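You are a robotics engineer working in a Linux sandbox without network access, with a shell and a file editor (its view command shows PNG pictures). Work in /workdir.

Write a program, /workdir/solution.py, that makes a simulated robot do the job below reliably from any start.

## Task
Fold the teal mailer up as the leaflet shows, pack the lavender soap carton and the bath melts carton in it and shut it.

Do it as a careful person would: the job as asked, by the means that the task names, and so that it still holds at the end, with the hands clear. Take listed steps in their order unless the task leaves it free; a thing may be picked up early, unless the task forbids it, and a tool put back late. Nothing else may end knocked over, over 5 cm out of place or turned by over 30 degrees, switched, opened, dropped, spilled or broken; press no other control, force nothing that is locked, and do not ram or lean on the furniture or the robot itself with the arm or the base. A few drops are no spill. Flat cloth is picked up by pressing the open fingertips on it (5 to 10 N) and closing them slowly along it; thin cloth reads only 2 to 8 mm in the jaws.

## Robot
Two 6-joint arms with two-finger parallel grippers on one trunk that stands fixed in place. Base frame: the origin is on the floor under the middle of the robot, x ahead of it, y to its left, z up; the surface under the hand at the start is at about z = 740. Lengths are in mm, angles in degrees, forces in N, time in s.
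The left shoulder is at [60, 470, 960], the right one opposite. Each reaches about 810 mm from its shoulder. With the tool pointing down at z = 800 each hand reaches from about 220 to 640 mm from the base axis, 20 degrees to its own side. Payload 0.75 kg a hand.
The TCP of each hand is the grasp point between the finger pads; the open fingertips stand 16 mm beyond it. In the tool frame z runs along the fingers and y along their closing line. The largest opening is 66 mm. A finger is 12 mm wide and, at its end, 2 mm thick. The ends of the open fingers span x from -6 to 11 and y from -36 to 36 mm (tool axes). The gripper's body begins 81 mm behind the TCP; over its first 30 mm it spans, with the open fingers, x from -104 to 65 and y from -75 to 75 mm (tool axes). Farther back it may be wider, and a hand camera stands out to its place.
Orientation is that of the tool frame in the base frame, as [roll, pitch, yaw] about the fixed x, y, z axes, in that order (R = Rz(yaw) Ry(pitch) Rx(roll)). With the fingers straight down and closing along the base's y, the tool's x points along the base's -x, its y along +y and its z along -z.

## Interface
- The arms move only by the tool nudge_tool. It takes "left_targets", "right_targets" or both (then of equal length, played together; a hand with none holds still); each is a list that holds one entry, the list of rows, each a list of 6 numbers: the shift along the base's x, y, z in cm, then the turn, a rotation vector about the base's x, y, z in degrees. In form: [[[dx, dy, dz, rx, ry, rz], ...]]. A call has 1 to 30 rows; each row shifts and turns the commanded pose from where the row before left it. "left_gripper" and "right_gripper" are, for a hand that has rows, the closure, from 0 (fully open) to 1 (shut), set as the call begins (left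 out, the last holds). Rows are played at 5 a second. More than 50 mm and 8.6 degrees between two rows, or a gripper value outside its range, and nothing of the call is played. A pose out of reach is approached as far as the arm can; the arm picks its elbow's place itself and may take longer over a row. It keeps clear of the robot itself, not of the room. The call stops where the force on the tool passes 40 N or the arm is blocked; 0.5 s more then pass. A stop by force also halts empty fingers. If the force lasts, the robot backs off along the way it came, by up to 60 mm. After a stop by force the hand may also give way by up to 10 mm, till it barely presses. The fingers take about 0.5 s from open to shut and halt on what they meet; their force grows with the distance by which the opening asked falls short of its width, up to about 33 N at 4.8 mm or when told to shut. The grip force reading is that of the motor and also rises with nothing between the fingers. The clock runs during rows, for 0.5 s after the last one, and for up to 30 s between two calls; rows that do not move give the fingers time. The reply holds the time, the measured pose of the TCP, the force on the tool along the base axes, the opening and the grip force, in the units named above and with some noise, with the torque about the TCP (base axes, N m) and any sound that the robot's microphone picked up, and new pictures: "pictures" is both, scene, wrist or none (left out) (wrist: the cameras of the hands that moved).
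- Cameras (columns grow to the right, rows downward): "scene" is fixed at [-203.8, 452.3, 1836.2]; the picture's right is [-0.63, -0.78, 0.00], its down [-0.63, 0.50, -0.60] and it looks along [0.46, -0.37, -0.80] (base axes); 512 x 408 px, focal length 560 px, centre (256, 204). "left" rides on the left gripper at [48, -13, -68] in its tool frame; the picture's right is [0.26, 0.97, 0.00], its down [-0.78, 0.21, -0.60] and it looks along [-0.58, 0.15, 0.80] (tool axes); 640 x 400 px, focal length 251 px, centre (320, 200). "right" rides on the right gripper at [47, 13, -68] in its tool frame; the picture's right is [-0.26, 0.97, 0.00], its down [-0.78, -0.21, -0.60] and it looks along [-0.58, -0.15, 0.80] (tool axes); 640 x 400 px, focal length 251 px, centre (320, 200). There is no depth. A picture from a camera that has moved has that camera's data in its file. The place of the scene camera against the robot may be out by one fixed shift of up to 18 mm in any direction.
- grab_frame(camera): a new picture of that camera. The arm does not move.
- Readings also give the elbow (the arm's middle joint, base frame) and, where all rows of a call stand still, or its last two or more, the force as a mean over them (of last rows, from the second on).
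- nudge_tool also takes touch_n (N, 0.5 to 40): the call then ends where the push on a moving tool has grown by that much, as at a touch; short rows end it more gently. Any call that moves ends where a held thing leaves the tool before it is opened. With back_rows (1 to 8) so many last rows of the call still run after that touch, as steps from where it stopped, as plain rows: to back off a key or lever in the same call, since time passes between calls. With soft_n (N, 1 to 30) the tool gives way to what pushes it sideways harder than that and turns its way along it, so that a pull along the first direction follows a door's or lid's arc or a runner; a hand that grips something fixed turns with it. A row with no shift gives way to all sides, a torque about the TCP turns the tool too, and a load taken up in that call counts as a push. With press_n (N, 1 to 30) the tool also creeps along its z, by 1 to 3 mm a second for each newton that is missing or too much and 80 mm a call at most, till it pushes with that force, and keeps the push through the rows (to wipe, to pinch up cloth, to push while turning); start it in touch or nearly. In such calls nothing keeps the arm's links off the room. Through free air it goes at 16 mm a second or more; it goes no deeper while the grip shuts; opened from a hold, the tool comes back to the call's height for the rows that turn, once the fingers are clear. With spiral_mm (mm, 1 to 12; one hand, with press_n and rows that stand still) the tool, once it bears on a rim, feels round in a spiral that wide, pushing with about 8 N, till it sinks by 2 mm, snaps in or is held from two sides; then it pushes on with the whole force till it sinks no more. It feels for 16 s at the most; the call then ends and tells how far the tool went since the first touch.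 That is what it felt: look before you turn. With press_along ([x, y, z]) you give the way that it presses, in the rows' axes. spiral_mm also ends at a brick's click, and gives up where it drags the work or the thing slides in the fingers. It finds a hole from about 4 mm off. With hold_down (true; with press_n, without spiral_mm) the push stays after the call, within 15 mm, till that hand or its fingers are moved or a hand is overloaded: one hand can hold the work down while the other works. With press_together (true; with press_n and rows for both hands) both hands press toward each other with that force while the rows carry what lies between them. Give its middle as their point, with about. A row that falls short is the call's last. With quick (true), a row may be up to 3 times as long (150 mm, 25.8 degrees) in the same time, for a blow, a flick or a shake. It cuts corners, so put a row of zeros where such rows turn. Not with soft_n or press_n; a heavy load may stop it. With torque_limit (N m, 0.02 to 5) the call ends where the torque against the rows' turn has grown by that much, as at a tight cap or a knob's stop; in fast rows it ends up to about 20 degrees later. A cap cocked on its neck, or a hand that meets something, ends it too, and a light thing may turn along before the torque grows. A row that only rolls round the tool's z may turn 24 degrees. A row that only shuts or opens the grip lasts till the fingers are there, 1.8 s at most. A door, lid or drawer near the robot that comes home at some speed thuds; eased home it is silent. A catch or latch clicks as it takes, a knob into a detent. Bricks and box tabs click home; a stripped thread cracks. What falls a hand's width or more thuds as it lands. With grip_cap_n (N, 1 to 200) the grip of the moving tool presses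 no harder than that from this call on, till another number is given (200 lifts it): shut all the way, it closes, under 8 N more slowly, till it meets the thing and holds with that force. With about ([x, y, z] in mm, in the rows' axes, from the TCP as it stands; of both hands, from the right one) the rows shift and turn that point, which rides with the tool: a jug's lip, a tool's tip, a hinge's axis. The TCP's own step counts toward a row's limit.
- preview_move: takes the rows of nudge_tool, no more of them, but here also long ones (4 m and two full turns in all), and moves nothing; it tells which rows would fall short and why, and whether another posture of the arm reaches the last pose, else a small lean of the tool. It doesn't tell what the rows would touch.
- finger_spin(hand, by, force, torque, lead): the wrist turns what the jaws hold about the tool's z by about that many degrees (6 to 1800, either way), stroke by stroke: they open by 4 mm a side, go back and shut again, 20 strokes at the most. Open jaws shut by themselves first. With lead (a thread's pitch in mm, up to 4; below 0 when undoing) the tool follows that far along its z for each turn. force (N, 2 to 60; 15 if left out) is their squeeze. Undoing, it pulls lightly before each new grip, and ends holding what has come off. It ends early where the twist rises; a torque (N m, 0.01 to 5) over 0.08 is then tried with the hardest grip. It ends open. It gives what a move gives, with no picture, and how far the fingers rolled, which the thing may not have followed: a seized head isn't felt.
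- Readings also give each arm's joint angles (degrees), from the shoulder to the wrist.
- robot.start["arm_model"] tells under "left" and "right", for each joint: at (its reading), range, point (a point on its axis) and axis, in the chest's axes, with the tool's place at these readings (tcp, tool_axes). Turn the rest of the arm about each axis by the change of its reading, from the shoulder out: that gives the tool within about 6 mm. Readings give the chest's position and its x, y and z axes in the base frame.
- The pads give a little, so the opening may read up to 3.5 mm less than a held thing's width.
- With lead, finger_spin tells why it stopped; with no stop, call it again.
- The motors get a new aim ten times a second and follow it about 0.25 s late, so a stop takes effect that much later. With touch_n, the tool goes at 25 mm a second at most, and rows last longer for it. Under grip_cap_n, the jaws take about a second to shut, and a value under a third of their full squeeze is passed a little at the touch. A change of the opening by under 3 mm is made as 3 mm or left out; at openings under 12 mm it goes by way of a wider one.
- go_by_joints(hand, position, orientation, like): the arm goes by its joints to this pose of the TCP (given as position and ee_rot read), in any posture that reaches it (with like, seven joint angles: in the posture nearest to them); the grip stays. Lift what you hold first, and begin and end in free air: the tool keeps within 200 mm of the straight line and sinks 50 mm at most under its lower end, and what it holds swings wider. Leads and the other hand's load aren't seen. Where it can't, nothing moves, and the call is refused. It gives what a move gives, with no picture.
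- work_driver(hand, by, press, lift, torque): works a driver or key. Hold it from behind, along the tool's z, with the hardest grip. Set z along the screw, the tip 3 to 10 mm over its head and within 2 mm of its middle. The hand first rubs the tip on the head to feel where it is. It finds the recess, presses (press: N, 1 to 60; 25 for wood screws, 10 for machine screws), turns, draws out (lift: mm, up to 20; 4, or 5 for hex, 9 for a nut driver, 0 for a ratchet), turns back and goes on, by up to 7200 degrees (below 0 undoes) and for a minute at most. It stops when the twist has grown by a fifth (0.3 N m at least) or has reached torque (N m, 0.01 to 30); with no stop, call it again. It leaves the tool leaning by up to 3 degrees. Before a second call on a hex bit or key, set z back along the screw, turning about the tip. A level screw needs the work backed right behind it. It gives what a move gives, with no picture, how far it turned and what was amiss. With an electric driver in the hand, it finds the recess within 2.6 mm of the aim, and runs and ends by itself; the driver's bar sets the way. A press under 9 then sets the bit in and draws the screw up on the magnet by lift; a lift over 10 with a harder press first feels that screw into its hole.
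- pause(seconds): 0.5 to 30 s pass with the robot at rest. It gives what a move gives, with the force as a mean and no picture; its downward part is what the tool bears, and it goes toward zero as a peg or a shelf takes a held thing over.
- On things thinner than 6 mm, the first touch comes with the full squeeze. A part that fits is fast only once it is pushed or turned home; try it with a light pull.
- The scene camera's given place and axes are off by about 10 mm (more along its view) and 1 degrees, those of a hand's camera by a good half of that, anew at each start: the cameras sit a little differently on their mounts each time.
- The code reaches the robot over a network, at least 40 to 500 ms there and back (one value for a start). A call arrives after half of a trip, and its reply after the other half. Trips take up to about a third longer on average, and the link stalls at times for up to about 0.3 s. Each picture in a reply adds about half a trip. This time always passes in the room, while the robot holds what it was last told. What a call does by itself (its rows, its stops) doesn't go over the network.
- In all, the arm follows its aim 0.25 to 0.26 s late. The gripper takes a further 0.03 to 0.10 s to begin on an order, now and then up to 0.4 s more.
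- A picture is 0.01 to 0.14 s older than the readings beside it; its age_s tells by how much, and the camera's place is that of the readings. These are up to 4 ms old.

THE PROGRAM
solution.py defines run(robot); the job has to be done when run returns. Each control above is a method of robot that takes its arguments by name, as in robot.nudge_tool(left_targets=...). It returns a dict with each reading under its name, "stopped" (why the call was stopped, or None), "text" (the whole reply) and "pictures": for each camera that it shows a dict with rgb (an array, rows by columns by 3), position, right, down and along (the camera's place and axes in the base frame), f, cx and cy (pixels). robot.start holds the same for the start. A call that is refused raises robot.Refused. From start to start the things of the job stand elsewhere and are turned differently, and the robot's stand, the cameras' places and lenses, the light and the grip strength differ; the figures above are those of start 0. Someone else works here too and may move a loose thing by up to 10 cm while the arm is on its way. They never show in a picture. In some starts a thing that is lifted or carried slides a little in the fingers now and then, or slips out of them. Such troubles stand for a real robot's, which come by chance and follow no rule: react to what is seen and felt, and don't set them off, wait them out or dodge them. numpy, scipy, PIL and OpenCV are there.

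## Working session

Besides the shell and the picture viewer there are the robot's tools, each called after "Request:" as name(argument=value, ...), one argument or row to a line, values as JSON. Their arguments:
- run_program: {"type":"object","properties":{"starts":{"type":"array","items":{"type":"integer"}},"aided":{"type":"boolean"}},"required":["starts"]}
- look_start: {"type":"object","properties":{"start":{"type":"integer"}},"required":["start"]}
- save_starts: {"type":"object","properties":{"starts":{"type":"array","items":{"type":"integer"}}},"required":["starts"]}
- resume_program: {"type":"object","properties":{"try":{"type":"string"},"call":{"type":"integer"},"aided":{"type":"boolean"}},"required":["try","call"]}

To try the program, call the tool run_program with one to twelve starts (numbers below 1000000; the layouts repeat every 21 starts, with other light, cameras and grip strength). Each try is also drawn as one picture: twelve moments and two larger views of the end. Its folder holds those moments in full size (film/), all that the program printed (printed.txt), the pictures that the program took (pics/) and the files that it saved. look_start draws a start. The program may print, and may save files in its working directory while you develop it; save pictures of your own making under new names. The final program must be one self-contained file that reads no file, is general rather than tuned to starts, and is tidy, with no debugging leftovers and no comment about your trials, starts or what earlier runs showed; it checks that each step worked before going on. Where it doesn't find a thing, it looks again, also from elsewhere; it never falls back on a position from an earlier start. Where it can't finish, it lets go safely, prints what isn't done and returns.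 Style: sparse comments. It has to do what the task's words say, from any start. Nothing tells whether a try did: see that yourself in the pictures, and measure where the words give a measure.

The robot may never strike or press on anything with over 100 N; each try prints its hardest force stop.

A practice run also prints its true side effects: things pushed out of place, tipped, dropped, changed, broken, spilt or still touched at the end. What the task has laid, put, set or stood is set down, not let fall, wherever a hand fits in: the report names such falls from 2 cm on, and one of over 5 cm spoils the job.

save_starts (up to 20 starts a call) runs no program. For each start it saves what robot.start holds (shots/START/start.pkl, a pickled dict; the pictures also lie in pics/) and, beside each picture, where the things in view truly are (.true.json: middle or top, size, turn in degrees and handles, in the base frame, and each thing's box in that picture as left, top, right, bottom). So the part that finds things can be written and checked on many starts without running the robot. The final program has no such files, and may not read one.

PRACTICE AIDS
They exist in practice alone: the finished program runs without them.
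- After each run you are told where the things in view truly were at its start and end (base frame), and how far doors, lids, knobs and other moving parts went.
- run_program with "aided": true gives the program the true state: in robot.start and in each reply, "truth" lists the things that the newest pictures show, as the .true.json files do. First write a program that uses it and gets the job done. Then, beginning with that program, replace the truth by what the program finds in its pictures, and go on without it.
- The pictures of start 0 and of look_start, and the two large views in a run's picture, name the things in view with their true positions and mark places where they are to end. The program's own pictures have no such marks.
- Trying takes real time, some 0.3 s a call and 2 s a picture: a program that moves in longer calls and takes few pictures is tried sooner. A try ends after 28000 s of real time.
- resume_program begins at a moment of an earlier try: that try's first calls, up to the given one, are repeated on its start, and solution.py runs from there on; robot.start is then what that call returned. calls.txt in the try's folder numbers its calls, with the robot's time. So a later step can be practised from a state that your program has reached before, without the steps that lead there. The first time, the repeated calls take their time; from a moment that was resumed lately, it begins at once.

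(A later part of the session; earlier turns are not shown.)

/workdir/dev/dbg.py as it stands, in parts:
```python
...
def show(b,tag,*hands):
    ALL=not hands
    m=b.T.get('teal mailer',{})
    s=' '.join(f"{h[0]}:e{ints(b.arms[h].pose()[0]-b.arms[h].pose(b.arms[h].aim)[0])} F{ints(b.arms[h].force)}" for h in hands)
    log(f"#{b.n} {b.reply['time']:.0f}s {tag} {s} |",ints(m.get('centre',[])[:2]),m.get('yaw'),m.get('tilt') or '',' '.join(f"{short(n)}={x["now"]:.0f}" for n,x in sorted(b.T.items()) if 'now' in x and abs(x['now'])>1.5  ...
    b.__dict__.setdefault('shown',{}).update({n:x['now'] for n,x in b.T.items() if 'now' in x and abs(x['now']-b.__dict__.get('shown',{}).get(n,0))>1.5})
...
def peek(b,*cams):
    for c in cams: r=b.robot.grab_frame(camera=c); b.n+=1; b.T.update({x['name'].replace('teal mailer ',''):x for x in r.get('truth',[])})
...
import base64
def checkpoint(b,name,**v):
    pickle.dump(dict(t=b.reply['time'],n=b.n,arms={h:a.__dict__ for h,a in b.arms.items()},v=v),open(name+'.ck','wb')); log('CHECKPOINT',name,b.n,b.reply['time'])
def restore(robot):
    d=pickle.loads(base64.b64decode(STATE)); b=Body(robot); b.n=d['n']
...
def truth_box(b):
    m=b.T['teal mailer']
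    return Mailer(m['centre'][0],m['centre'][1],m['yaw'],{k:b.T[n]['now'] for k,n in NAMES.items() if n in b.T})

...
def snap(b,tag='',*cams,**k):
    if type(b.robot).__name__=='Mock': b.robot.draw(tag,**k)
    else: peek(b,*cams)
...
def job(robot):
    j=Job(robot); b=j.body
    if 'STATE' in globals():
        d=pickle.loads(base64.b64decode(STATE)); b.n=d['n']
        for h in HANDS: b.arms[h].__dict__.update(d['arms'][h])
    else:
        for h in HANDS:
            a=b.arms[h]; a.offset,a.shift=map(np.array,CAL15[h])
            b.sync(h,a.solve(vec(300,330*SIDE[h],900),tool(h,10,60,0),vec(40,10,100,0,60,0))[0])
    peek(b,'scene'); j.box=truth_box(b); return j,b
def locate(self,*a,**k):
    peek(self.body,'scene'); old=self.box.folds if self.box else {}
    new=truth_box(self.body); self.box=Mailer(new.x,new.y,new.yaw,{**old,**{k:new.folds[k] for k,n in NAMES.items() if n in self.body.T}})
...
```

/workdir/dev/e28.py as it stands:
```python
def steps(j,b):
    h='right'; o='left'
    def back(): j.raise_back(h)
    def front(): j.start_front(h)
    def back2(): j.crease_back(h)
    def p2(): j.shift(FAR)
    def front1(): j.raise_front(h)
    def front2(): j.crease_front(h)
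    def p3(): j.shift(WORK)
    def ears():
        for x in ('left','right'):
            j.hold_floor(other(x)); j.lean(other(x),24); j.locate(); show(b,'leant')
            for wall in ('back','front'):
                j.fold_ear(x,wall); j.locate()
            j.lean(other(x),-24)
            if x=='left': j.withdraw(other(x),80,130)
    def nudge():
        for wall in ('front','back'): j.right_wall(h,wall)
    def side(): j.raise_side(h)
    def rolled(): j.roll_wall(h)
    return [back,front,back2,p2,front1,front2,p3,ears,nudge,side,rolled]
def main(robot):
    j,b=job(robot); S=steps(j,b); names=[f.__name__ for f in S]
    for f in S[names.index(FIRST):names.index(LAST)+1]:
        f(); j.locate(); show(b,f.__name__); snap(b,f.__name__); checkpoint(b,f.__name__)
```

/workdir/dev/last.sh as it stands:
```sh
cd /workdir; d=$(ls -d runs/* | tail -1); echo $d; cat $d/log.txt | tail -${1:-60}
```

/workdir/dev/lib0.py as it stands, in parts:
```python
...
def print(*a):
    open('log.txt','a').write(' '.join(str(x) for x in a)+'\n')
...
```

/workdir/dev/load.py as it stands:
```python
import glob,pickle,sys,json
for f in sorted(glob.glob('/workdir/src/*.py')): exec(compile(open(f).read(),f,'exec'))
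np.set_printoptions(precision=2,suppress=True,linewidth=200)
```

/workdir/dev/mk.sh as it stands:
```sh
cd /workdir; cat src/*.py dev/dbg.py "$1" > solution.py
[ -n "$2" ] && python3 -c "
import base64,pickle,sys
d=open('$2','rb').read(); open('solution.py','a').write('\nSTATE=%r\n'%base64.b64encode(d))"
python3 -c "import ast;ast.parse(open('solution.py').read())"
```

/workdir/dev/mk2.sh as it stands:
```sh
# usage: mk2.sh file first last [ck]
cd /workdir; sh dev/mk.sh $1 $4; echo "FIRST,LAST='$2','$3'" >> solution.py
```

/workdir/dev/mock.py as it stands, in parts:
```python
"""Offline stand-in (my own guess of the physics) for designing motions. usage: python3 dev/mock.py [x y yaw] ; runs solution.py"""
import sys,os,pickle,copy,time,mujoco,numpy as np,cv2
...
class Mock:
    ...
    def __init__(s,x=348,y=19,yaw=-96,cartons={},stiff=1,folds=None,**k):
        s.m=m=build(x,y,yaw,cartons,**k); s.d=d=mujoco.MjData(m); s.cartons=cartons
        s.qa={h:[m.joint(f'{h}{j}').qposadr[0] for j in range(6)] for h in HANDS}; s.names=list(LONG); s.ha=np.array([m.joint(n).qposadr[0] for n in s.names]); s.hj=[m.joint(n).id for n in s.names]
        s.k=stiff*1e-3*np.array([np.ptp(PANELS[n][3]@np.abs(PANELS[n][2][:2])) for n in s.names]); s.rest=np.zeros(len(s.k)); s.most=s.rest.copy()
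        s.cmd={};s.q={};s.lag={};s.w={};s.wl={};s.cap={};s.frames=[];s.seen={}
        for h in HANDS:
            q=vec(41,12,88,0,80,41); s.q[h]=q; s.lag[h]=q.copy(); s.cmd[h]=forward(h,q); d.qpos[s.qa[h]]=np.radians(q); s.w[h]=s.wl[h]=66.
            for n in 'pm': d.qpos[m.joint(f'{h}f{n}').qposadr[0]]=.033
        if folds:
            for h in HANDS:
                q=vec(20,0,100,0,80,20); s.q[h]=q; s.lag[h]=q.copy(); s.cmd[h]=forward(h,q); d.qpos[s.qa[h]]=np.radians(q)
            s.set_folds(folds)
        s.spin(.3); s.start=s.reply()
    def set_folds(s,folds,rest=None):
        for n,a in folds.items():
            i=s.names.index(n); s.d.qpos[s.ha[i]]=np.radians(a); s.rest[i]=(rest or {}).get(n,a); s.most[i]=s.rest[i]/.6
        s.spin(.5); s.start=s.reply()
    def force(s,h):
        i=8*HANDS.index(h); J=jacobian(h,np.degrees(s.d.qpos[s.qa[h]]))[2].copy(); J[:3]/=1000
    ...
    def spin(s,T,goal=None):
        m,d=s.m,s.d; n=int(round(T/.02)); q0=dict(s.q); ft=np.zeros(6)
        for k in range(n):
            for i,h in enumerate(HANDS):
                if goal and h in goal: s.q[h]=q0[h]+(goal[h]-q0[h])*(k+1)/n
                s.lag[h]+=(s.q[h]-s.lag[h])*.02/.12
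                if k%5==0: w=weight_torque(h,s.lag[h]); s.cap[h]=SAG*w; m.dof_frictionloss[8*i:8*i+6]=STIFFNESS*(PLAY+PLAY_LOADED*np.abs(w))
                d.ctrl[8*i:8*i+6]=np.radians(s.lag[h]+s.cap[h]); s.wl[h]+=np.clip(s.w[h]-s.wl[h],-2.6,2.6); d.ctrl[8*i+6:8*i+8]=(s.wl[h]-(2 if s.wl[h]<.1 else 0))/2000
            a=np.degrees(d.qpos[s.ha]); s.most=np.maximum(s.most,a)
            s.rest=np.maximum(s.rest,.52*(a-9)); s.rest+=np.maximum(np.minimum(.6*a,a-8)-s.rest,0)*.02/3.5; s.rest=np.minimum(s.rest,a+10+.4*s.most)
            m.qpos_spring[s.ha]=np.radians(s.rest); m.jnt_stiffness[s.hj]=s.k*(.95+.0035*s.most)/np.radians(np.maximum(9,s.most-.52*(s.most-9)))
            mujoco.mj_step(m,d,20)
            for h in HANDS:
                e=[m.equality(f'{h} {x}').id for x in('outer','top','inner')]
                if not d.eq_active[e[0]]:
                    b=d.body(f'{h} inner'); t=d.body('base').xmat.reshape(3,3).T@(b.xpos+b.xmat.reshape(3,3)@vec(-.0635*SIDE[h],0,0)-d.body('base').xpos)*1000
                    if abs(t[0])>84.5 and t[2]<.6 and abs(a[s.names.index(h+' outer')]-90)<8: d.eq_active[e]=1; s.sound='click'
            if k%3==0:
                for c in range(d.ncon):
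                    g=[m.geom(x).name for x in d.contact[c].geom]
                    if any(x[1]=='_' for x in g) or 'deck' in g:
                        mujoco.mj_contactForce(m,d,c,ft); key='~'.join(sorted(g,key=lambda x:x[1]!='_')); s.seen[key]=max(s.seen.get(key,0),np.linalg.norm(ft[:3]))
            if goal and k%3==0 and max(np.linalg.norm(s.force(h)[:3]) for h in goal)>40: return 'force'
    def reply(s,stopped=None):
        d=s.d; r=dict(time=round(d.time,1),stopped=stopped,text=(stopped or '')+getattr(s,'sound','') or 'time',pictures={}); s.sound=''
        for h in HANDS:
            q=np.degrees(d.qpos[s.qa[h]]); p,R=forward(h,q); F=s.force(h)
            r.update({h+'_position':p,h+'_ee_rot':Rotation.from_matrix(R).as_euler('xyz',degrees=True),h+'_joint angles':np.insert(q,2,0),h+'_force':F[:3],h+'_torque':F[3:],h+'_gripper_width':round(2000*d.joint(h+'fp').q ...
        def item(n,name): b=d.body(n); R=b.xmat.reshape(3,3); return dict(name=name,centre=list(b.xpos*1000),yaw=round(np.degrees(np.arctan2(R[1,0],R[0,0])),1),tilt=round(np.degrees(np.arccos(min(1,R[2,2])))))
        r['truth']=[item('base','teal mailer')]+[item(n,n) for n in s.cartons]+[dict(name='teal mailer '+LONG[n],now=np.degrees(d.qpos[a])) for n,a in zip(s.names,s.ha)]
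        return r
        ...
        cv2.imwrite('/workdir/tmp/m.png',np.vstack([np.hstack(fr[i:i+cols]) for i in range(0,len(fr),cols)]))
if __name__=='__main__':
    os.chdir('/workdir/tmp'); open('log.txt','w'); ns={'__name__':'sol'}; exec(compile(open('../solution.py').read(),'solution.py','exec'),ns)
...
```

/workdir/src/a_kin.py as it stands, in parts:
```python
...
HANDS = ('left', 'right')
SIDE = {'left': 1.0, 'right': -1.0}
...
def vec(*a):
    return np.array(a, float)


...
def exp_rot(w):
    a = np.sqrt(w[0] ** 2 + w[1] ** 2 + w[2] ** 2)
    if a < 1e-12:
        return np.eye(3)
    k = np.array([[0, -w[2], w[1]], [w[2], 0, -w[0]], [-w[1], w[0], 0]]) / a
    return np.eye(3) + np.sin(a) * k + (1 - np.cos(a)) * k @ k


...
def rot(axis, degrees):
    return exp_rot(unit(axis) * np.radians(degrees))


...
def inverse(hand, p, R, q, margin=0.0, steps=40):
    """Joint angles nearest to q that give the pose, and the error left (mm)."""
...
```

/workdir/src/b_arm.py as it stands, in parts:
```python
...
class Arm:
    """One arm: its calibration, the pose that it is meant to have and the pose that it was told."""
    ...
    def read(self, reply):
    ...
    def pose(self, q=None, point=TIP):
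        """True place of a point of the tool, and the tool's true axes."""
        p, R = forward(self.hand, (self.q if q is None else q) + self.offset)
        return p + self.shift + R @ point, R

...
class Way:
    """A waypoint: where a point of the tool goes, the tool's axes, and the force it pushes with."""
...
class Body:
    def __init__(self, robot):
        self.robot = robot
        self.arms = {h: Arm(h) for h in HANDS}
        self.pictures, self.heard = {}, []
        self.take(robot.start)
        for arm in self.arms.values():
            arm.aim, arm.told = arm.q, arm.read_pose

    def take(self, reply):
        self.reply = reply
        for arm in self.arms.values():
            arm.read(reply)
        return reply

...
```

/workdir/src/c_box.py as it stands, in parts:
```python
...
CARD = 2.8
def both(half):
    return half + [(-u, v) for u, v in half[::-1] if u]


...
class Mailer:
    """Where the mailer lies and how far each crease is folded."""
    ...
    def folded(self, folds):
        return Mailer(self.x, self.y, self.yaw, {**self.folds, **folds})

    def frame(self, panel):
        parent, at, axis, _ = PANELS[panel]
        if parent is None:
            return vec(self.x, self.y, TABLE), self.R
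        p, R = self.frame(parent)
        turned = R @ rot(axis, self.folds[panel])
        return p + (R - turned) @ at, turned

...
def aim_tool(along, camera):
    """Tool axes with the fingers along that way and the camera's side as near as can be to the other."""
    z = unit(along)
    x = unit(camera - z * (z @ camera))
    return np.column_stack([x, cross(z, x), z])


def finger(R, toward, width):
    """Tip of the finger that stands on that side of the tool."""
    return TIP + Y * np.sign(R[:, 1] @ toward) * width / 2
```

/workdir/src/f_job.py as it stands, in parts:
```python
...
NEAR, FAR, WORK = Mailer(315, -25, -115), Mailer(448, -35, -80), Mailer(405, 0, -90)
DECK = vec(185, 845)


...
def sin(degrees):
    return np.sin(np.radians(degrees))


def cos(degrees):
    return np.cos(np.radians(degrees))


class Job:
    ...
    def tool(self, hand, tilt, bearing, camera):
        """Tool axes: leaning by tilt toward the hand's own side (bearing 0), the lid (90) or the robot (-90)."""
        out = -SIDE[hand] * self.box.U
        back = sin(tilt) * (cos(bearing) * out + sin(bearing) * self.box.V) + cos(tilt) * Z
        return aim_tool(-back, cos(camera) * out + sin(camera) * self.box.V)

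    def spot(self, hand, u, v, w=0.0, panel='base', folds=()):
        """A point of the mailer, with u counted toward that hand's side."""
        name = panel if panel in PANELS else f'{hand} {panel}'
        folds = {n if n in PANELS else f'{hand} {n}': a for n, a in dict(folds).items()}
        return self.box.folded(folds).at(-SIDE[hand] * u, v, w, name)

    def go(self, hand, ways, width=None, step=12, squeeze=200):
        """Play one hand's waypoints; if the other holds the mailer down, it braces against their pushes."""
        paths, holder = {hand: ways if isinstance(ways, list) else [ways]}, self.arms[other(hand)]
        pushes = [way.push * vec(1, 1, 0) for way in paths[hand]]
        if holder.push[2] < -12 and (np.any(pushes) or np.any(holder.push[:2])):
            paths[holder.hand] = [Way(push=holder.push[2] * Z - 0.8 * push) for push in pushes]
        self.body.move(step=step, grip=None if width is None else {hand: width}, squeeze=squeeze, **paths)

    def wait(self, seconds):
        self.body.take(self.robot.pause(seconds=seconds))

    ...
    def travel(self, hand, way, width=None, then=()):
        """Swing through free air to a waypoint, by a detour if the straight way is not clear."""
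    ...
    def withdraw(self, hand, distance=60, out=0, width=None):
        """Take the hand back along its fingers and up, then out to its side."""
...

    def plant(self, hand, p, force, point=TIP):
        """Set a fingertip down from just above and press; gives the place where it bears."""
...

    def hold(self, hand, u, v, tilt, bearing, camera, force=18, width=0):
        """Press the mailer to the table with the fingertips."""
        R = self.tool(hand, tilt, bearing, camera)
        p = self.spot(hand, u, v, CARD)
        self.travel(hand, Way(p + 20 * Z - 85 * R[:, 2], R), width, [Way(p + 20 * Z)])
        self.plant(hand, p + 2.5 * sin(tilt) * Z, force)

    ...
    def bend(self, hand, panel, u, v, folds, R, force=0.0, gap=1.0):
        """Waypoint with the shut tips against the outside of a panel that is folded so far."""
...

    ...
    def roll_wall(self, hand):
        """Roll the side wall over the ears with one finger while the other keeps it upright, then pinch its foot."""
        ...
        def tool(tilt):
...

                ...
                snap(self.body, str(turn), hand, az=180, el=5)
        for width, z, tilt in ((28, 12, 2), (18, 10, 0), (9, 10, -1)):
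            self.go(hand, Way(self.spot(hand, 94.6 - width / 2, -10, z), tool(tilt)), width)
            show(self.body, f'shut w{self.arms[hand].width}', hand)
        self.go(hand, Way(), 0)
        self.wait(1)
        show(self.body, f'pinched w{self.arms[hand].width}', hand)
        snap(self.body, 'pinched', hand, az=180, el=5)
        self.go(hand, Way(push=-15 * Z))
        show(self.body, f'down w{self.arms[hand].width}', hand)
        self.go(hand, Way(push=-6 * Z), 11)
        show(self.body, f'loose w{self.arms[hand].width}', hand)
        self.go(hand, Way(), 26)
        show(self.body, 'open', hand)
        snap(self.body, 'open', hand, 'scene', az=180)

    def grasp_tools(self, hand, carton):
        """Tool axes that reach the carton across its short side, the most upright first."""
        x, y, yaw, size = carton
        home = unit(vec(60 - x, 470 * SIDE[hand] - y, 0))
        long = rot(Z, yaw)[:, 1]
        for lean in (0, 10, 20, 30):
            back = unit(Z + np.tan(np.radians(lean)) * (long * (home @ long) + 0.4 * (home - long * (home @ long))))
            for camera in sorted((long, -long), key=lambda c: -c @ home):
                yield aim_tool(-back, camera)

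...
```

```bash
cd /workdir; cat runs/056_start15/log.txt | cut -c1-400; cat runs/056_start15/printed.txt | tail; cat runs/056_start15/calls.txt | tail -3; cat > dev/e37.py <<'EOF'
EOF
python3 - <<'EOF'
import pickle,numpy as np
np.set_printoptions(precision=1,suppress=True,linewidth=200)
d=pickle.load(open('runs/054_start15/side.ck','rb'))
print(d['arms']['right']['q'],d['arms']['right']['adrift'])
L=pickle.load(open('runs/055_start15/moves.pkl','rb')); print(L[0]['right']['q'],L[0]['right']['F'])
EOF
```

```text
   ! 0 taken
   ! 268 stops so far: 1, the hardest at 54 N / stopped in row 25 (right hand): the force on the tool passed its limit at 54 N (the readings are from after the stop); the commanded pose is now the measured one
EXC Failed('stopped in row 25 (right hand): the force on the tool passed its limit at 54 N (the readings are from after the stop); the commanded pose is now the measured one') main:928 rolled:923 roll_wall:739 travel:451 move:820 move:278
266 571.7 s grab_frame
267 571.8 s grab_frame
268 577.5 s nudge_tool
[  8.3  19.2 121.6  74.6  53.8 -53.4] True
[  33.    21.5  109.     8.1   40.6 -155.7] [-2.9 -1.5  1.3]
```

View /workdir/runs/056_start15/film.png

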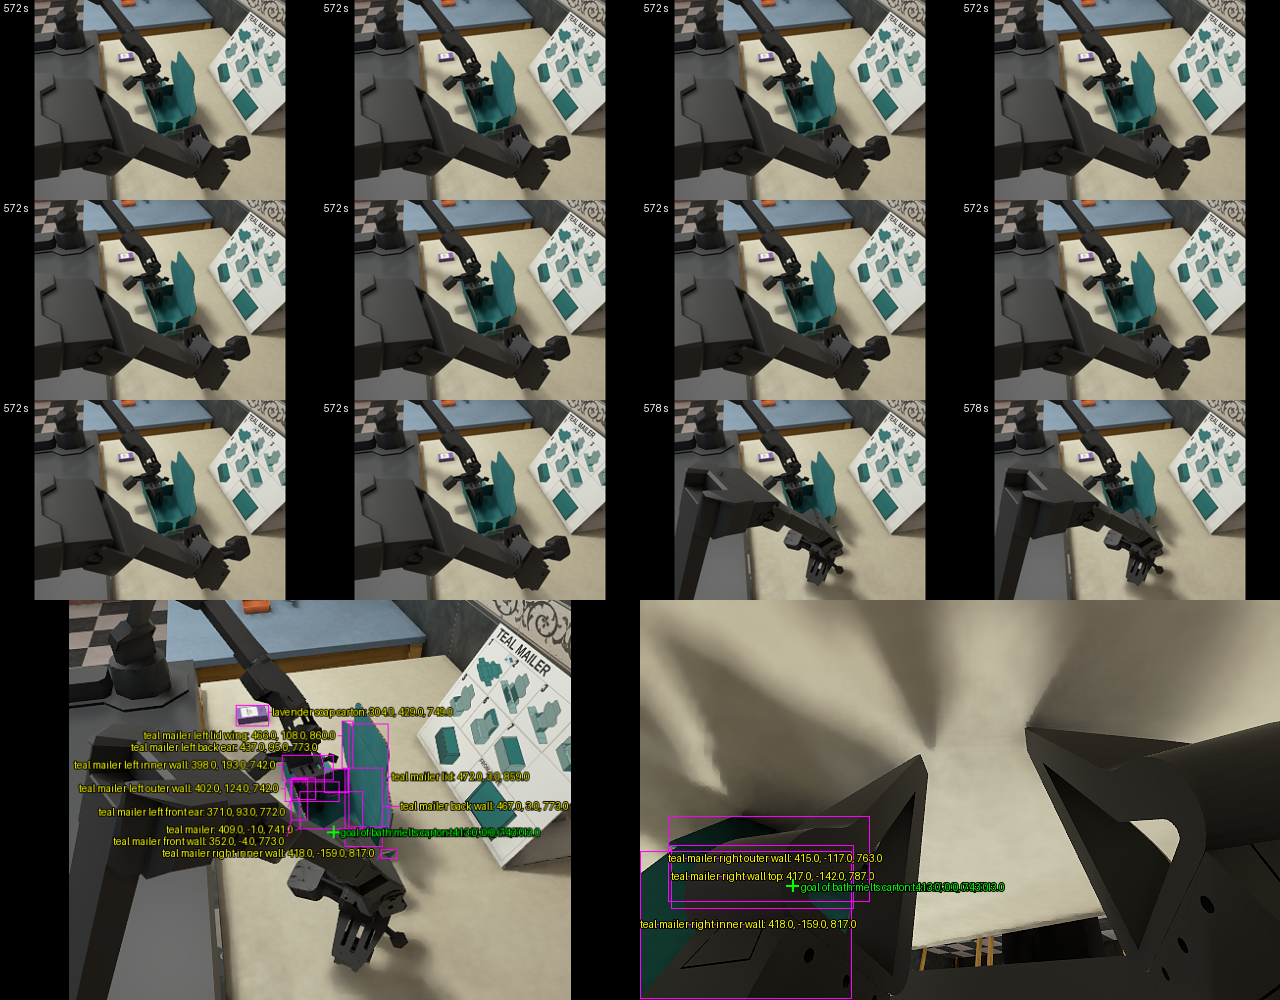

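```bash
cd /workdir; cat > tmp/g.py <<'EOF'
exec(open('/workdir/dev/load.py').read())
import pickle
np.set_printoptions(precision=0,suppress=True,linewidth=200)
log=print
d=pickle.load(open('runs/054_start15/side.ck','rb'))
class R:
    def nudge_tool(s,**k):
        rows=np.array(k['right_targets'][0]); p,Rr=b.arms['right'].told; q=b.arms['right'].q
        for i,x in enumerate(rows):
            p=p+x[:3]*10; Rr=exp_rot(np.radians(x[3:]))@Rr; q,e=inverse('right',p,Rr,q); print(i+1,p,q,round(e,1))
        raise SystemExit
b=Body.__new__(Body); b.robot=R(); b.arms={h:Arm(h) for h in HANDS}
for h in HANDS: b.arms[h].__dict__.update(d['arms'][h])
j=Job.__new__(Job); j.body=b; j.arms=b.arms
j.box=Mailer(409,-1,-87,{'back':86,'front':89,'left back ear':80,'left front ear':78,'right back ear':83,'right front ear':86,'right inner':16,'right wing':9,'right outer':43,'right top':4,'lid':1.4})
j.roll_wall('right')
EOF
python3 tmp/g.py
```

```text
1 [ 419. -258.  872.] [  9.  19. 121.  72.  54. -57.] 0.0
2 [ 417. -254.  870.] [ 10.  19. 120.  70.  53. -61.] 0.0
3 [ 414. -252.  867.] [ 11.  19. 119.  68.  53. -64.] 0.0
4 [ 411. -250.  864.] [ 12.  19. 119.  65.  52. -68.] 0.0
5 [ 408. -249.  861.] [ 13.  20. 118.  63.  52. -71.] 0.0
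6 [ 405. -247.  857.] [ 13.  20. 118.  61.  51. -74.] 0.0
7 [ 403. -246.  855.] [ 14.  20. 118.  59.  51. -78.] 0.0
8 [ 400. -245.  852.] [ 15.  20. 117.  57.  50. -81.] 0.0
9 [ 399. -244.  849.] [ 16.  20. 117.  54.  50. -85.] 0.0
10 [ 397. -244.  847.] [ 17.  20. 116.  52.  49. -88.] 0.0
11 [ 396. -243.  844.] [ 18.  20. 116.  50.  49. -91.] 0.0
12 [ 394. -242.  842.] [ 18.  20. 116.  48.  48. -95.] 0.0
13 [ 394. -242.  840.] [ 19.  20. 115.  46.  48. -98.] 0.0
14 [ 393. -241.  838.] [  20.   20.  115.   43.   47. -102.] 0.0
15 [ 393. -240.  836.] [  21.   20.  114.   41.   47. -105.] 0.0
16 [ 392. -240.  835.] [  22.   20.  114.   39.   47. -108.] 0.0
17 [ 392. -239.  833.] [  22.   20.  114.   37.   46. -112.] 0.0
18 [ 393. -238.  832.] [  23.   20.  113.   35.   46. -115.] 0.0
19 [ 393. -237.  831.] [  24.   20.  113.   32.   45. -119.] 0.0
20 [ 394. -236.  830.] [  25.   21.  112.   30.   45. -122.] 0.0
21 [ 395. -235.  829.] [  26.   21.  112.   28.   44. -126.] 0.0
22 [ 396. -234.  829.] [  27.   21.  112.   26.   44. -129.] 0.0
23 [ 398. -233.  828.] [  27.   21.  111.   24.   43. -132.] 0.0
24 [ 399. -231.  828.] [  28.   21.  111.   21.   43. -136.] 0.0
25 [ 401. -230.  828.] [  29.   21.  110.   19.   42. -139.] 0.0
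26 [ 403. -228.  828.] [  30.   21.  110.   17.   42. -143.] 0.0
27 [ 405. -226.  829.] [  31.   21.  110.   15.   42. -146.] 0.0
28 [ 407. -224.  829.] [  32.   21.  109.   13.   41. -149.] 0.0
29 [ 409. -221.  830.] [  32.   21.  109.   10.   41. -153.] 0.0
30 [ 411. -219.  831.] [  33.   21.  108.    8.   40. -156.] 0.0
```

```bash
cd /workdir; ls runs/056_start15/pics | head; python3 - <<'EOF'
import json,glob
for r in ('055','056'):
  for f in sorted(glob.glob(f'runs/{r}_start15/pics/*true.json'))[:2]:
    print(f,[t['name'][12:] for t in json.load(open(f))['things'] if 'right' in t['name']])
EOF
python3 -c "
from PIL import Image;import glob
print(sorted(glob.glob('runs/056_start15/pics/*.png')))"
```

```text
312_scene.json
312_scene.png
313_scene.json
313_scene.png
['runs/056_start15/pics/312_scene.png', 'runs/056_start15/pics/313_scene.png']
```

```bash
cd /workdir; python3 - <<'EOF'
s=open('dev/dbg.py').read()
s=s.replace("    peek(b,'scene'); j.box=truth_box(b); return j,b","""    b.job=j
    if 'STATE' in globals() and d['v'].get('box'): j.box=Mailer(*d['v']['box'])
    j.locate(); return j,b""")
s=s.replace("def checkpoint(b,name,**v):\n","def checkpoint(b,name,**v):\n    x=b.job.box; v['box']=x.x,x.y,x.yaw,x.folds\n")
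open('dev/dbg.py','w').write(s)
import pickle
exec(open('/workdir/dev/load.py').read())
d=pickle.load(open('runs/054_start15/side.ck','rb'))
d['v']['box']=409,-1,-87,{'back':86,'front':89,'left back ear':80,'left front ear':78,'right back ear':83,'right front ear':86,'right inner':16,'right wing':9,'right outer':43,'right top':4,'lid':1.4}
pickle.dump(d,open('runs/054_start15/side.ck','wb'))
EOF
sed -i 's/    j,b=job(robot); S=/    j,b=job(robot); show(b,"begin"); S=/' dev/e28.py; sh dev/mk2.sh dev/e28.py rolled rolled runs/054_start15/side.ck
```

```text
(no output)
```

Request:
resume_program(
  try="054_start15",
  call=266,
  aided=true,
)

```text
start 15: the program ran to its end; ended at 604 s after 35 calls; force stops 0; side effects: gift box is still touched; picture: runs/057_start15/film.png
truly, at the start (base frame, mm): teal mailer middle [348.0, 19.0, 741.0], turned -96.0 degrees; lavender soap carton middle [535.0, 204.0, 749.0], turned 55.0 degrees; teal mailer inside top [352.0, 19.0, 743.0], turned -96.0 degrees; bath melts carton middle [442.0, -269.0, 749.0], turned -25.0 degrees; teal mailer right inner wall middle [327.0, -174.0, 741.0], turned to 0.0 degrees (shut 90.0, open 0.0); teal mailer right wall top middle [330.0, -140.0, 741.0], turned to 0.0 degrees (shut 90.0, open 0.0); teal mailer right outer wall middle [334.0, -105.0, 741.0], turned to -0.0 degrees (shut 90.0, open 0.0); teal mailer right front ear middle [249.0, -86.0, 741.0], turned to -0.0 degrees (shut 90.0, open 0.0); teal mailer right back ear middle [422.0, -105.0, 741.0], turned to 0.0 degrees (shut 90.0, open 0.0); teal mailer front wall middle [261.0, 29.0, 741.0], turned to 0.0 degrees (shut 90.0, open 0.0); teal mailer right lid wing middle [510.0, -105.0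, 741.0], turned to 0.0 degrees (shut 90.0, open 0.0); teal mailer back wall middle [436.0, 9.0, 741.0], turned to -0.0 degrees (shut 90.0, open 0.0); teal mailer lid middle [521.0, 0.0, 741.0], turned to -0.0 degrees (shut 90.0, open 0.0); teal mailer left front ear middle [275.0, 143.0, 741.0], turned to -0.0 degrees (shut 90.0, open 0.0); teal mailer left outer wall middle [362.0, 143.0, 741.0], turned to -0.0 degrees (shut 90.0, open 0.0)
truly, at the end (base frame, mm): teal mailer middle [409.0, 0.0, 741.0], turned -87.0 degrees; lavender soap carton middle [304.0, 429.0, 749.0], turned 90.0 degrees; teal mailer inside top [413.0, 0.0, 743.0], turned -87.0 degrees; bath melts carton middle [299.0, -430.0, 749.0], turned -90.0 degrees; teal mailer right inner wall middle [413.0, -87.0, 775.0], turned to 100.0 degrees (shut 90.0, open 0.0); teal mailer right outer wall middle [414.0, -94.0, 773.0], turned to 89.6 degrees (shut 90.0, open 0.0); teal mailer right front ear middle [382.0, -92.0, 772.0], turned to 89.5 degrees (shut 90.0, open 0.0); teal mailer right wall top middle [414.0, -90.0, 805.0], turned to 79.3 degrees (shut 90.0, open 0.0); teal mailer right back ear middle [447.0, -88.0, 773.0], turned to 89.5 degrees (shut 90.0, open 0.0); teal mailer left front ear middle [371.0, 93.0, 772.0], turned to 77.7 degrees (shut 90.0, open 0.0); teal mailer left back ear middle [437.0, 96.0, 773.0], turned to 80.2 degrees (shut 90.0, open 0.0); teal mailer front wall middle [351.0, -4.0, 773.0], turned to 88.7 degrees (shut 90.0, open 0.0); teal mailer left outer wall middle [401.0, 124.0, 742.0], turned to 0.0 degrees (shut 90.0, open 0.0); teal mailer back wall middle [467.0, 3.0, 773.0], turned to 86.1 degrees (shut 90.0, open 0.0); teal mailer right lid wing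 middle [474.0, -102.0, 860.0], turned to 9.2 degrees (shut 90.0, open 0.0); teal mailer lid middle [472.0, 3.0, 859.0], turned to 1.3 degrees (shut 90.0, open 0.0)
truly, parts that move: teal mailer right inner wall turns from 90 (shut) to 0 (open) degrees: 0 at the start, 0 to 109.4 on the way, 100 at the end; teal mailer right wall top turns from 90 (shut) to 0 (open) degrees: 0 at the start, 0 to 98.2 on the way, 79.3 at the end; teal mailer right outer wall turns from 90 (shut) to 0 (open) degrees: -0 at the start, -0 to 90.4 on the way, 89.6 at the end; teal mailer right front ear turns from 90 (shut) to 0 (open) degrees: -0 at the start, -0 to 90.1 on the way, 89.5 at the end; teal mailer right back ear turns from 90 (shut) to 0 (open) degrees: 0 at the start, 0 to 90.1 on the way, 89.5 at the end; teal mailer front wall turns from 90 (shut) to 0 (open) degrees: 0 at the start, 0 to 89.2 on the way, 88.7 at the end; teal mailer right lid wing turns from 90 (shut) to 0 (open) degrees: 0 at the start, 0 to 9.3 on the way, 9.2 at the end; teal mailer back wall turns from 90 (shut) to 0 (open) degrees: -0 at the start, -0 to 86.2 on the way, 86.1 at the end
```

```bash
cd /workdir; sh dev/last.sh 130 | cut -c1-150
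```

```text
runs/057_start15
   ! 0 taken
#267 572s begin  | 409,-1 -87.0  BW=86 FW=89 LBE=80 LFE=78 RBE=83 RFE=86 RIW=16 RWT=4 
#270 580s over r:e0,-2,-3 F1,-1,-2 | 409,-1 -87.0  RLW=9 ROW=46 
#272 581s over r:e0,0,-1 F-2,-2,-1 | 409,-1 -87.0  RBE=86 RFE=88 RIW=18 ROW=68 
#274 582s over r:e1,-1,0 F-2,-3,1 | 409,-1 -87.0  RBE=89 RFE=89 RIW=20 ROW=87 RWT=7 
#276 584s over r:e0,3,3 F1,0,6 | 409,-1 -87.0  RIW=23 ROW=90 RWT=10 
#278 585s over r:e0,2,0 F-2,-6,6 | 409,-1 -87.0  RIW=31 RWT=23 
#280 586s over r:e0,1,-1 F-1,-3,7 | 409,-1 -87.0  RWT=45 
#282 587s over r:e0,-2,-5 F1,0,6 | 409,-1 -87.0  RIW=29 RWT=82 
#284 589s roll 108 w29.4 r:e0,-6,-4 F-2,-1,9 | 409,-1 -87.0  RIW=33 ROW=88 RWT=97 
#285 590s roll 122 w26.9 r:e2,-5,-3 F-3,0,7 | 409,-1 -87.0  RIW=38 
#286 591s roll 134 w31.1 r:e3,-4,0 F-3,-2,5 | 409,-1 -87.0   
#287 592s roll 143 w37.3 r:e4,-4,1 F-3,-2,4 | 409,-1 -87.0  RIW=47 
#288 593s roll 150 w37.3 r:e3,-2,1 F-2,-2,3 | 409,-1 -87.0  RIW=51 
#290 595s shut w27.4 r:e4,-2,2 F-2,-4,3 | 409,-1 -87.0  RIW=62 
#291 596s shut w22.8 r:e4,2,4 F-3,-4,7 | 409,-1 -87.0  RIW=79 ROW=90 RWT=85 
#292 597s shut w16.3 r:e4,3,4 F2,1,7 | 409,0 -87.0  RIW=100 RWT=72 
#294 599s pinched w8.3 r:e4,-1,4 F1,-1,4 | 409,0 -87.0  RIW=109 
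#296 601s down w8.3 r:e5,-1,4 F2,0,20 | 409,0 -87.0   
#297 602s loose w11.5 r:e-2,-1,-5 F2,2,-1 | 409,0 -87.0  RIW=101 RWT=79 
#298 603s open r:e0,0,-1 F1,2,-2 | 409,0 -87.0   
#301 603s rolled  | 409,0 -87.0  BW=86 FW=89 LBE=80 LFE=78 RBE=90 RFE=90 RIW=100 RLW=9 ROW=90 RWT=79 
CHECKPOINT rolled 301 603.1
```

```bash
cd /workdir; cat > dev/e37.py <<'EOF'
def main(robot):
    j,b=job(robot); h='right'; a=b.arms[h]
    R=a.pose(a.aim)[1]
    j.go(h,[Way(j.spot(h,90,-10,50)),Way(j.spot(h,90,-10,90))],step=16)
    snap(b,'',h); j.locate(); show(b,'out')
    R=rot(j.box.U,7)@j.tool(h,8,0,90)
    j.go(h,Way(j.spot(h,88.5,-10,85),R),0)
    at=j.plant(h,j.spot(h,88.5,-10,67),6); log(at-j.spot(h,88.5,-10,67))
    for f in (10,15,20,25,30):
        j.go(h,Way(push=-f*Z)); snap(b,'',h); show(b,f'press {f}',h)
    j.go(h,Way(j.spot(h,88.5,-10,110)))
    snap(b,'',h); j.locate(); show(b,'end'); checkpoint(b,'pressed')
EOF
sh dev/mk.sh dev/e37.py runs/057_start15/rolled.ck
```

```text
(no output)
```

Request:
resume_program(
  try="057_start15",
  call=301,
  aided=true,
)

```text
start 15: the program ran to its end; ended at 619 s after 21 calls; force stops 0; side effects: gift box is still touched; picture: runs/058_start15/film.png
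truly, at the start (base frame, mm): teal mailer middle [348.0, 19.0, 741.0], turned -96.0 degrees; lavender soap carton middle [535.0, 204.0, 749.0], turned 55.0 degrees; teal mailer inside top [352.0, 19.0, 743.0], turned -96.0 degrees; bath melts carton middle [442.0, -269.0, 749.0], turned -25.0 degrees; teal mailer right inner wall middle [327.0, -174.0, 741.0], turned to 0.0 degrees (shut 90.0, open 0.0); teal mailer right wall top middle [330.0, -140.0, 741.0], turned to 0.0 degrees (shut 90.0, open 0.0); teal mailer right outer wall middle [334.0, -105.0, 741.0], turned to -0.0 degrees (shut 90.0, open 0.0); teal mailer right front ear middle [249.0, -86.0, 741.0], turned to -0.0 degrees (shut 90.0, open 0.0); teal mailer right back ear middle [422.0, -105.0, 741.0], turned to 0.0 degrees (shut 90.0, open 0.0); teal mailer front wall middle [261.0, 29.0, 741.0], turned to 0.0 degrees (shut 90.0, open 0.0); teal mailer right lid wing middle [510.0, -105.0, 741.0], turned to 0.0 degrees (shut 90.0, open 0.0); teal mailer back wall middle [436.0, 9.0, 741.0], turned to -0.0 degrees (shut 90.0, open 0.0); teal mailer lid middle [521.0, 0.0, 741.0], turned to -0.0 degrees (shut 90.0, open 0.0); teal mailer left front ear middle [275.0, 143.0, 741.0], turned to -0.0 degrees (shut 90.0, open 0.0); teal mailer left outer wall middle [362.0, 143.0, 741.0], turned to -0.0 degrees (shut 90.0, open 0.0)
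truly, at the end (base frame, mm): teal mailer middle [408.0, -1.0, 741.0], turned -87.0 degrees; lavender soap carton middle [304.0, 429.0, 749.0], turned 90.0 degrees; teal mailer inside top [412.0, 0.0, 743.0], turned -87.0 degrees; bath melts carton middle [299.0, -430.0, 749.0], turned -90.0 degrees; teal mailer left front ear middle [371.0, 93.0, 772.0], turned to 77.7 degrees (shut 90.0, open 0.0); teal mailer right wall top middle [413.0, -91.0, 804.0], turned to 94.0 degrees (shut 90.0, open 0.0); teal mailer left back ear middle [436.0, 95.0, 772.0], turned to 80.2 degrees (shut 90.0, open 0.0); teal mailer front wall middle [351.0, -4.0, 773.0], turned to 88.7 degrees (shut 90.0, open 0.0); teal mailer right lid wing middle [469.0, -103.0, 860.0], turned to 9.2 degrees (shut 90.0, open 0.0); teal mailer left outer wall middle [402.0, 124.0, 742.0], turned to 0.0 degrees (shut 90.0, open 0.0); teal mailer back wall middle [466.0, 2.0, 773.0], turned to 88.0 degrees (shut 90.0, open 0.0); teal mailer right inner wall middle [413.0, -87.0, 773.0], turned to 85.3 degrees (shut 90.0, open 0.0); teal mailer right outer wall middle [413.0, -94.0, 773.0], turned to 89.6 degrees (shut 90.0, open 0.0); teal mailer right front ear middle [381.0, -92.0, 772.0], turned to 89.5 degrees (shut 90.0, open 0.0); teal mailer right back ear middle [445.0, -89.0, 772.0], turned to 89.5 degrees (shut 90.0, open 0.0); teal mailer lid middle [468.0, 2.0, 859.0], turned to 1.2 degrees (shut 90.0, open 0.0)
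truly, parts that move: teal mailer right inner wall turns from 90 (shut) to 0 (open) degrees: 0 at the start, 0 to 109.4 on the way, 85.3 at the end; teal mailer right wall top turns from 90 (shut) to 0 (open) degrees: 0 at the start, 0 to 98.2 on the way, 94 at the end; teal mailer right outer wall turns from 90 (shut) to 0 (open) degrees: -0 at the start, -0 to 90.4 on the way, 89.6 at the end; teal mailer right front ear turns from 90 (shut) to 0 (open) degrees: -0 at the start, -0 to 90.1 on the way, 89.5 at the end; teal mailer right back ear turns from 90 (shut) to 0 (open) degrees: 0 at the start, 0 to 90.1 on the way, 89.5 at the end; teal mailer front wall turns from 90 (shut) to 0 (open) degrees: 0 at the start, 0 to 89.2 on the way, 88.7 at the end; teal mailer right lid wing turns from 90 (shut) to 0 (open) degrees: 0 at the start, 0 to 9.3 on the way, 9.2 at the end; teal mailer back wall turns from 90 (shut) to 0 (open) degrees: -0 at the start, -0 to 88 on the way, 88 at the end
```

```bash
cd /workdir; sh dev/last.sh 130 | cut -c1-150
```

```text
runs/058_start15
   ! 0 taken
#305 606s out  | 409,0 -87.0  BW=86 FW=89 LBE=80 LFE=78 RBE=90 RFE=90 RIW=100 RLW=9 ROW=90 RWT=79 
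   ! 309 heard: click, click
[0.4 0.2 1. ]
#311 611s press 10 r:e0,0,0 F1,0,12 | 409,0 -87.0  BW=88 RIW=98 RWT=82 
#313 612s press 15 r:e0,0,0 F1,0,14 | 409,0 -87.0  RIW=94 RWT=86 
#315 614s press 20 r:e0,0,-1 F3,1,15 | 409,0 -87.0  RIW=90 RWT=90 
#317 615s press 25 r:e0,0,-2 F2,3,20 | 409,0 -87.0  RIW=86 RWT=95 
#319 616s press 30 r:e0,-1,-2 F2,2,26 | 409,0 -87.0   
#322 619s end  | 408,-1 -87.0  BW=88 FW=89 LBE=80 LFE=78 RBE=90 RFE=90 RIW=85 RLW=9 ROW=90 RWT=94 
CHECKPOINT pressed 322 618.7
```

```bash
cd /workdir; python3 - <<'EOF'
s=open('src/b_arm.py').read()
s=s.replace("self.pictures, self.heard = {}, []","self.clicks = 0")
s=s.replace("        self.reply = reply\n","        self.reply = reply\n        self.clicks += sum(line.count('click') for line in reply['text'].split('\\n') if line.startswith('heard'))\n")
open('src/b_arm.py','w').write(s)
s=open('src/f_job.py').read()
a=s.index("        self.go(hand, Way(push=-15 * Z))"); b=s.index("    def grasp_tools(")
s=s[:a]+'''        self.go(hand, Way(push=-8 * Z))
        self.go(hand, Way(push=-6 * Z), 11)
        show(self.body, f'loose w{self.arms[hand].width}', hand)
        self.go(hand, Way(), 26)
        self.go(hand, [Way(self.spot(hand, 90, -10, 50)), Way(self.spot(hand, 90, -10, 90))], step=16)
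        self.go(hand, Way(self.spot(hand, 89, -10, 88), tool(8)), 0)
        self.plant(hand, self.spot(hand, 89, -10, 67), 19)
        show(self.body, f'seated {self.body.clicks}', hand)
        self.withdraw(hand, 60, 110)

    def hold_rim(self, hand):
        self.hold(hand, 90, -14, 44, 0, 90, 15, RIM)

    def fold_tuck(self, hand):
        """Take the tuck flap by its faces from the side and turn it over."""
        side = -SIDE[hand] * self.box.U

        def way(angle, back=0):
            box = self.box.folded({'tuck': angle})
            up = box.frame('tuck')[1][:, 1]
            R = aim_tool(-cos(8) * side - sin(8) * up, -up)
            return Way(box.at(-SIDE[hand] * 54, 265, CARD / 2, 'tuck') - back * R[:, 2], R)
        rest = self.box.folds['tuck']
        self.travel(hand, way(rest, 50), 50, [way(rest)])
        self.go(hand, Way(), 0)
        self.wait(0.5)
        show(self.body, f'pinched {self.arms[hand].width}', hand)
        self.go(hand, [way(a) for a in np.linspace(rest, 128, 7)[1:]])
        self.wait(5)
        snap(self.body, 'tuck', hand, az=200)
        show(self.body, 'turned', hand)
        self.go(hand, [way(a) for a in (110, 92, 74)])
        self.go(hand, Way(), 30)
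        self.go(hand, way(74, 100), step=20)

    def fold_wing(self, hand):
        """Push the lid's wing round with one finger and squeeze it against the lid with both."""
        front = -self.box.V

        def way(angle, width, bearing, force=0.0, gap=0.5):
            R = self.tool(hand, 66, bearing, 0)
            w = self.bend(hand, 'wing', 121, 164, {'wing': angle}, R, force, gap)
            w.point = finger(R, front, width)
            return w
        self.travel(hand, way(self.box.folds[hand + ' wing'], 62, 25, 0, 24), 62)
        for angle, bearing, force in ((20, 22, 1.5), (45, 16, 2), (70, 8, 2), (95, 0, 2), (120, 0, 2)):
            self.go(hand, way(angle, 62, bearing, force))
            show(self.body, 'round', hand)
        snap(self.body, 'round', hand, az=200, el=60)
        for angle, width in ((135, 34), (150, 24), (166, 13)):
            self.go(hand, way(angle, width, 0), width)
            show(self.body, f'squeeze {self.arms[hand].width}', hand)
        self.wait(6)
        snap(self.body, 'squeezed', hand, az=200, el=60)
        self.go(hand, way(125, 62, 0), 62)
        self.go(hand, [way(95, 62, 0), Way(way(95, 62, 0).p - 90 * SIDE[hand] * self.box.U, point=way(0, 62, 0).point)], step=18)

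    def shut(self, hand):
        """Straddle the lid's front edge, which keeps the tuck flap turned in, and bring the lid down."""
        def way(lid, tuck, width, gap=0.5, force=0.0):
            R = rot(self.box.U, 0.45 * lid) @ self.tool(hand, 22 - 0.28 * lid, 0, 180)
            w = self.bend(hand, 'tuck', 15, 254, {'lid': lid, 'tuck': tuck}, R, force, gap)
            w.point = finger(R, -self.box.V, width)
            return w
        lid, tuck = self.box.folds['lid'], self.box.folds['tuck']
        self.travel(hand, way(lid, tuck, 52, 30), 52)
        for a, t, width in ((lid, tuck, 52), (lid, 100, 52), (lid + 5, 122, 34), (20, 122, 29), (35, 122, 29), (50, 122, 29), (60, 122, 29), (69, 118, 29)):
            self.go(hand, way(a, t, width, 0.5, 1), width)
            show(self.body, f'shut {a:.0f}', hand)
            if a in (20, 69):
                snap(self.body, 'shut', hand, az=270, el=10)
        R = self.arms[hand].pose(self.arms[hand].aim)[1]
        point = finger(R, self.box.V, 54)
        self.go(hand, Way(self.spot(hand, 15, 205, 0, 'lid', {'lid': 72}), point=point), 54)
        show(self.body, 'opened', hand)
        for a in (80, 90):
            self.go(hand, Way(self.spot(hand, 15, 205, 0, 'lid', {'lid': a}), push=-4 * Z, point=point))
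            show(self.body, 'down', hand)
        for f in (10, 16, 22):
            self.go(hand, Way(push=-f * Z, point=point))
            show(self.body, 'press', hand)
        snap(self.body, 'pressed', hand, az=270, el=10)
        self.withdraw(hand, 60, 150)

'''+s[b:]
s=s.replace("def hold(self, hand, u, v, tilt, bearing, camera, force=18, width=0):","def hold(self, hand, u, v, tilt, bearing, camera, force=18, height=CARD):")
s=s.replace("""        p = self.spot(hand, u, v, CARD)
        self.travel(hand, Way(p + 20 * Z - 85 * R[:, 2], R), width, [Way(p + 20 * Z)])""","""        p = self.spot(hand, u, v, height)
        self.travel(hand, Way(p + 20 * Z - 85 * R[:, 2], R), 0, [Way(p + 20 * Z)])""")
s=s.replace("DECK = vec(185, 845)","DECK = vec(185, 845)\nRIM = 66.0")
open('src/f_job.py','w').write(s)
s=open('dev/mock.py').read()
s=s.replace("lim=155","lim=178").replace("s.sound='click'","s.sound='heard: click, click'")
s=s.replace("            s.set_folds(folds)\n","            s.set_folds(folds)\n")
s=s.replace("        s.spin(.5); s.start=s.reply()\n    def force","        for h in HANDS:\n            if folds.get(h+' inner')==90: s.d.eq_active[[s.m.equality(f'{h} {x}').id for x in('outer','top','inner')]]=1\n        s.spin(.5); s.start=s.reply()\n    def force")
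s=s.replace("if __name__=='__main__':","BOXED={**{f'{h} {n}':90 for h in HANDS for n in('outer','top','inner','front ear','back ear')},'back':89,'front':89,'lid':1}\nif __name__=='__main__':")
open('dev/mock.py','w').write(s)
EOF
cat > dev/e36.py <<'EOF'
def main(robot):
    j,b=job(robot)
    j.hold_rim('left'); j.locate()
    j.fold_tuck('right'); j.locate(); show(b,'tuck')
    j.fold_wing('right'); j.locate(); show(b,'wing')
    j.withdraw('left',60,40); j.hold_rim('right'); j.locate()
    j.fold_wing('left'); j.locate(); show(b,'wing')
    j.shut('left'); j.locate(); show(b,'end')
EOF
sh dev/mk.sh dev/e36.py; python3 dev/mock.py "x=405,y=0,yaw=-90,stiff=1.2,folds=BOXED" 2>&1 | cut -c1-200
```

```text
EXC Failed('the right arm cannot reach [360. -85. 954.] (0, [ 49.  11. 137. -10. -50.   5.])') main:988 fold_tuck:783 travel:453 move:898 move:247 plan:240
 l_tipp~left top:14 l_tipm~left top:14 {'left': array([ 35.,  31., 109.,  74.,  36., 154.]), 'right': array([ 27., -13., 134.,   7.,  51., -38.])} real 2s
```

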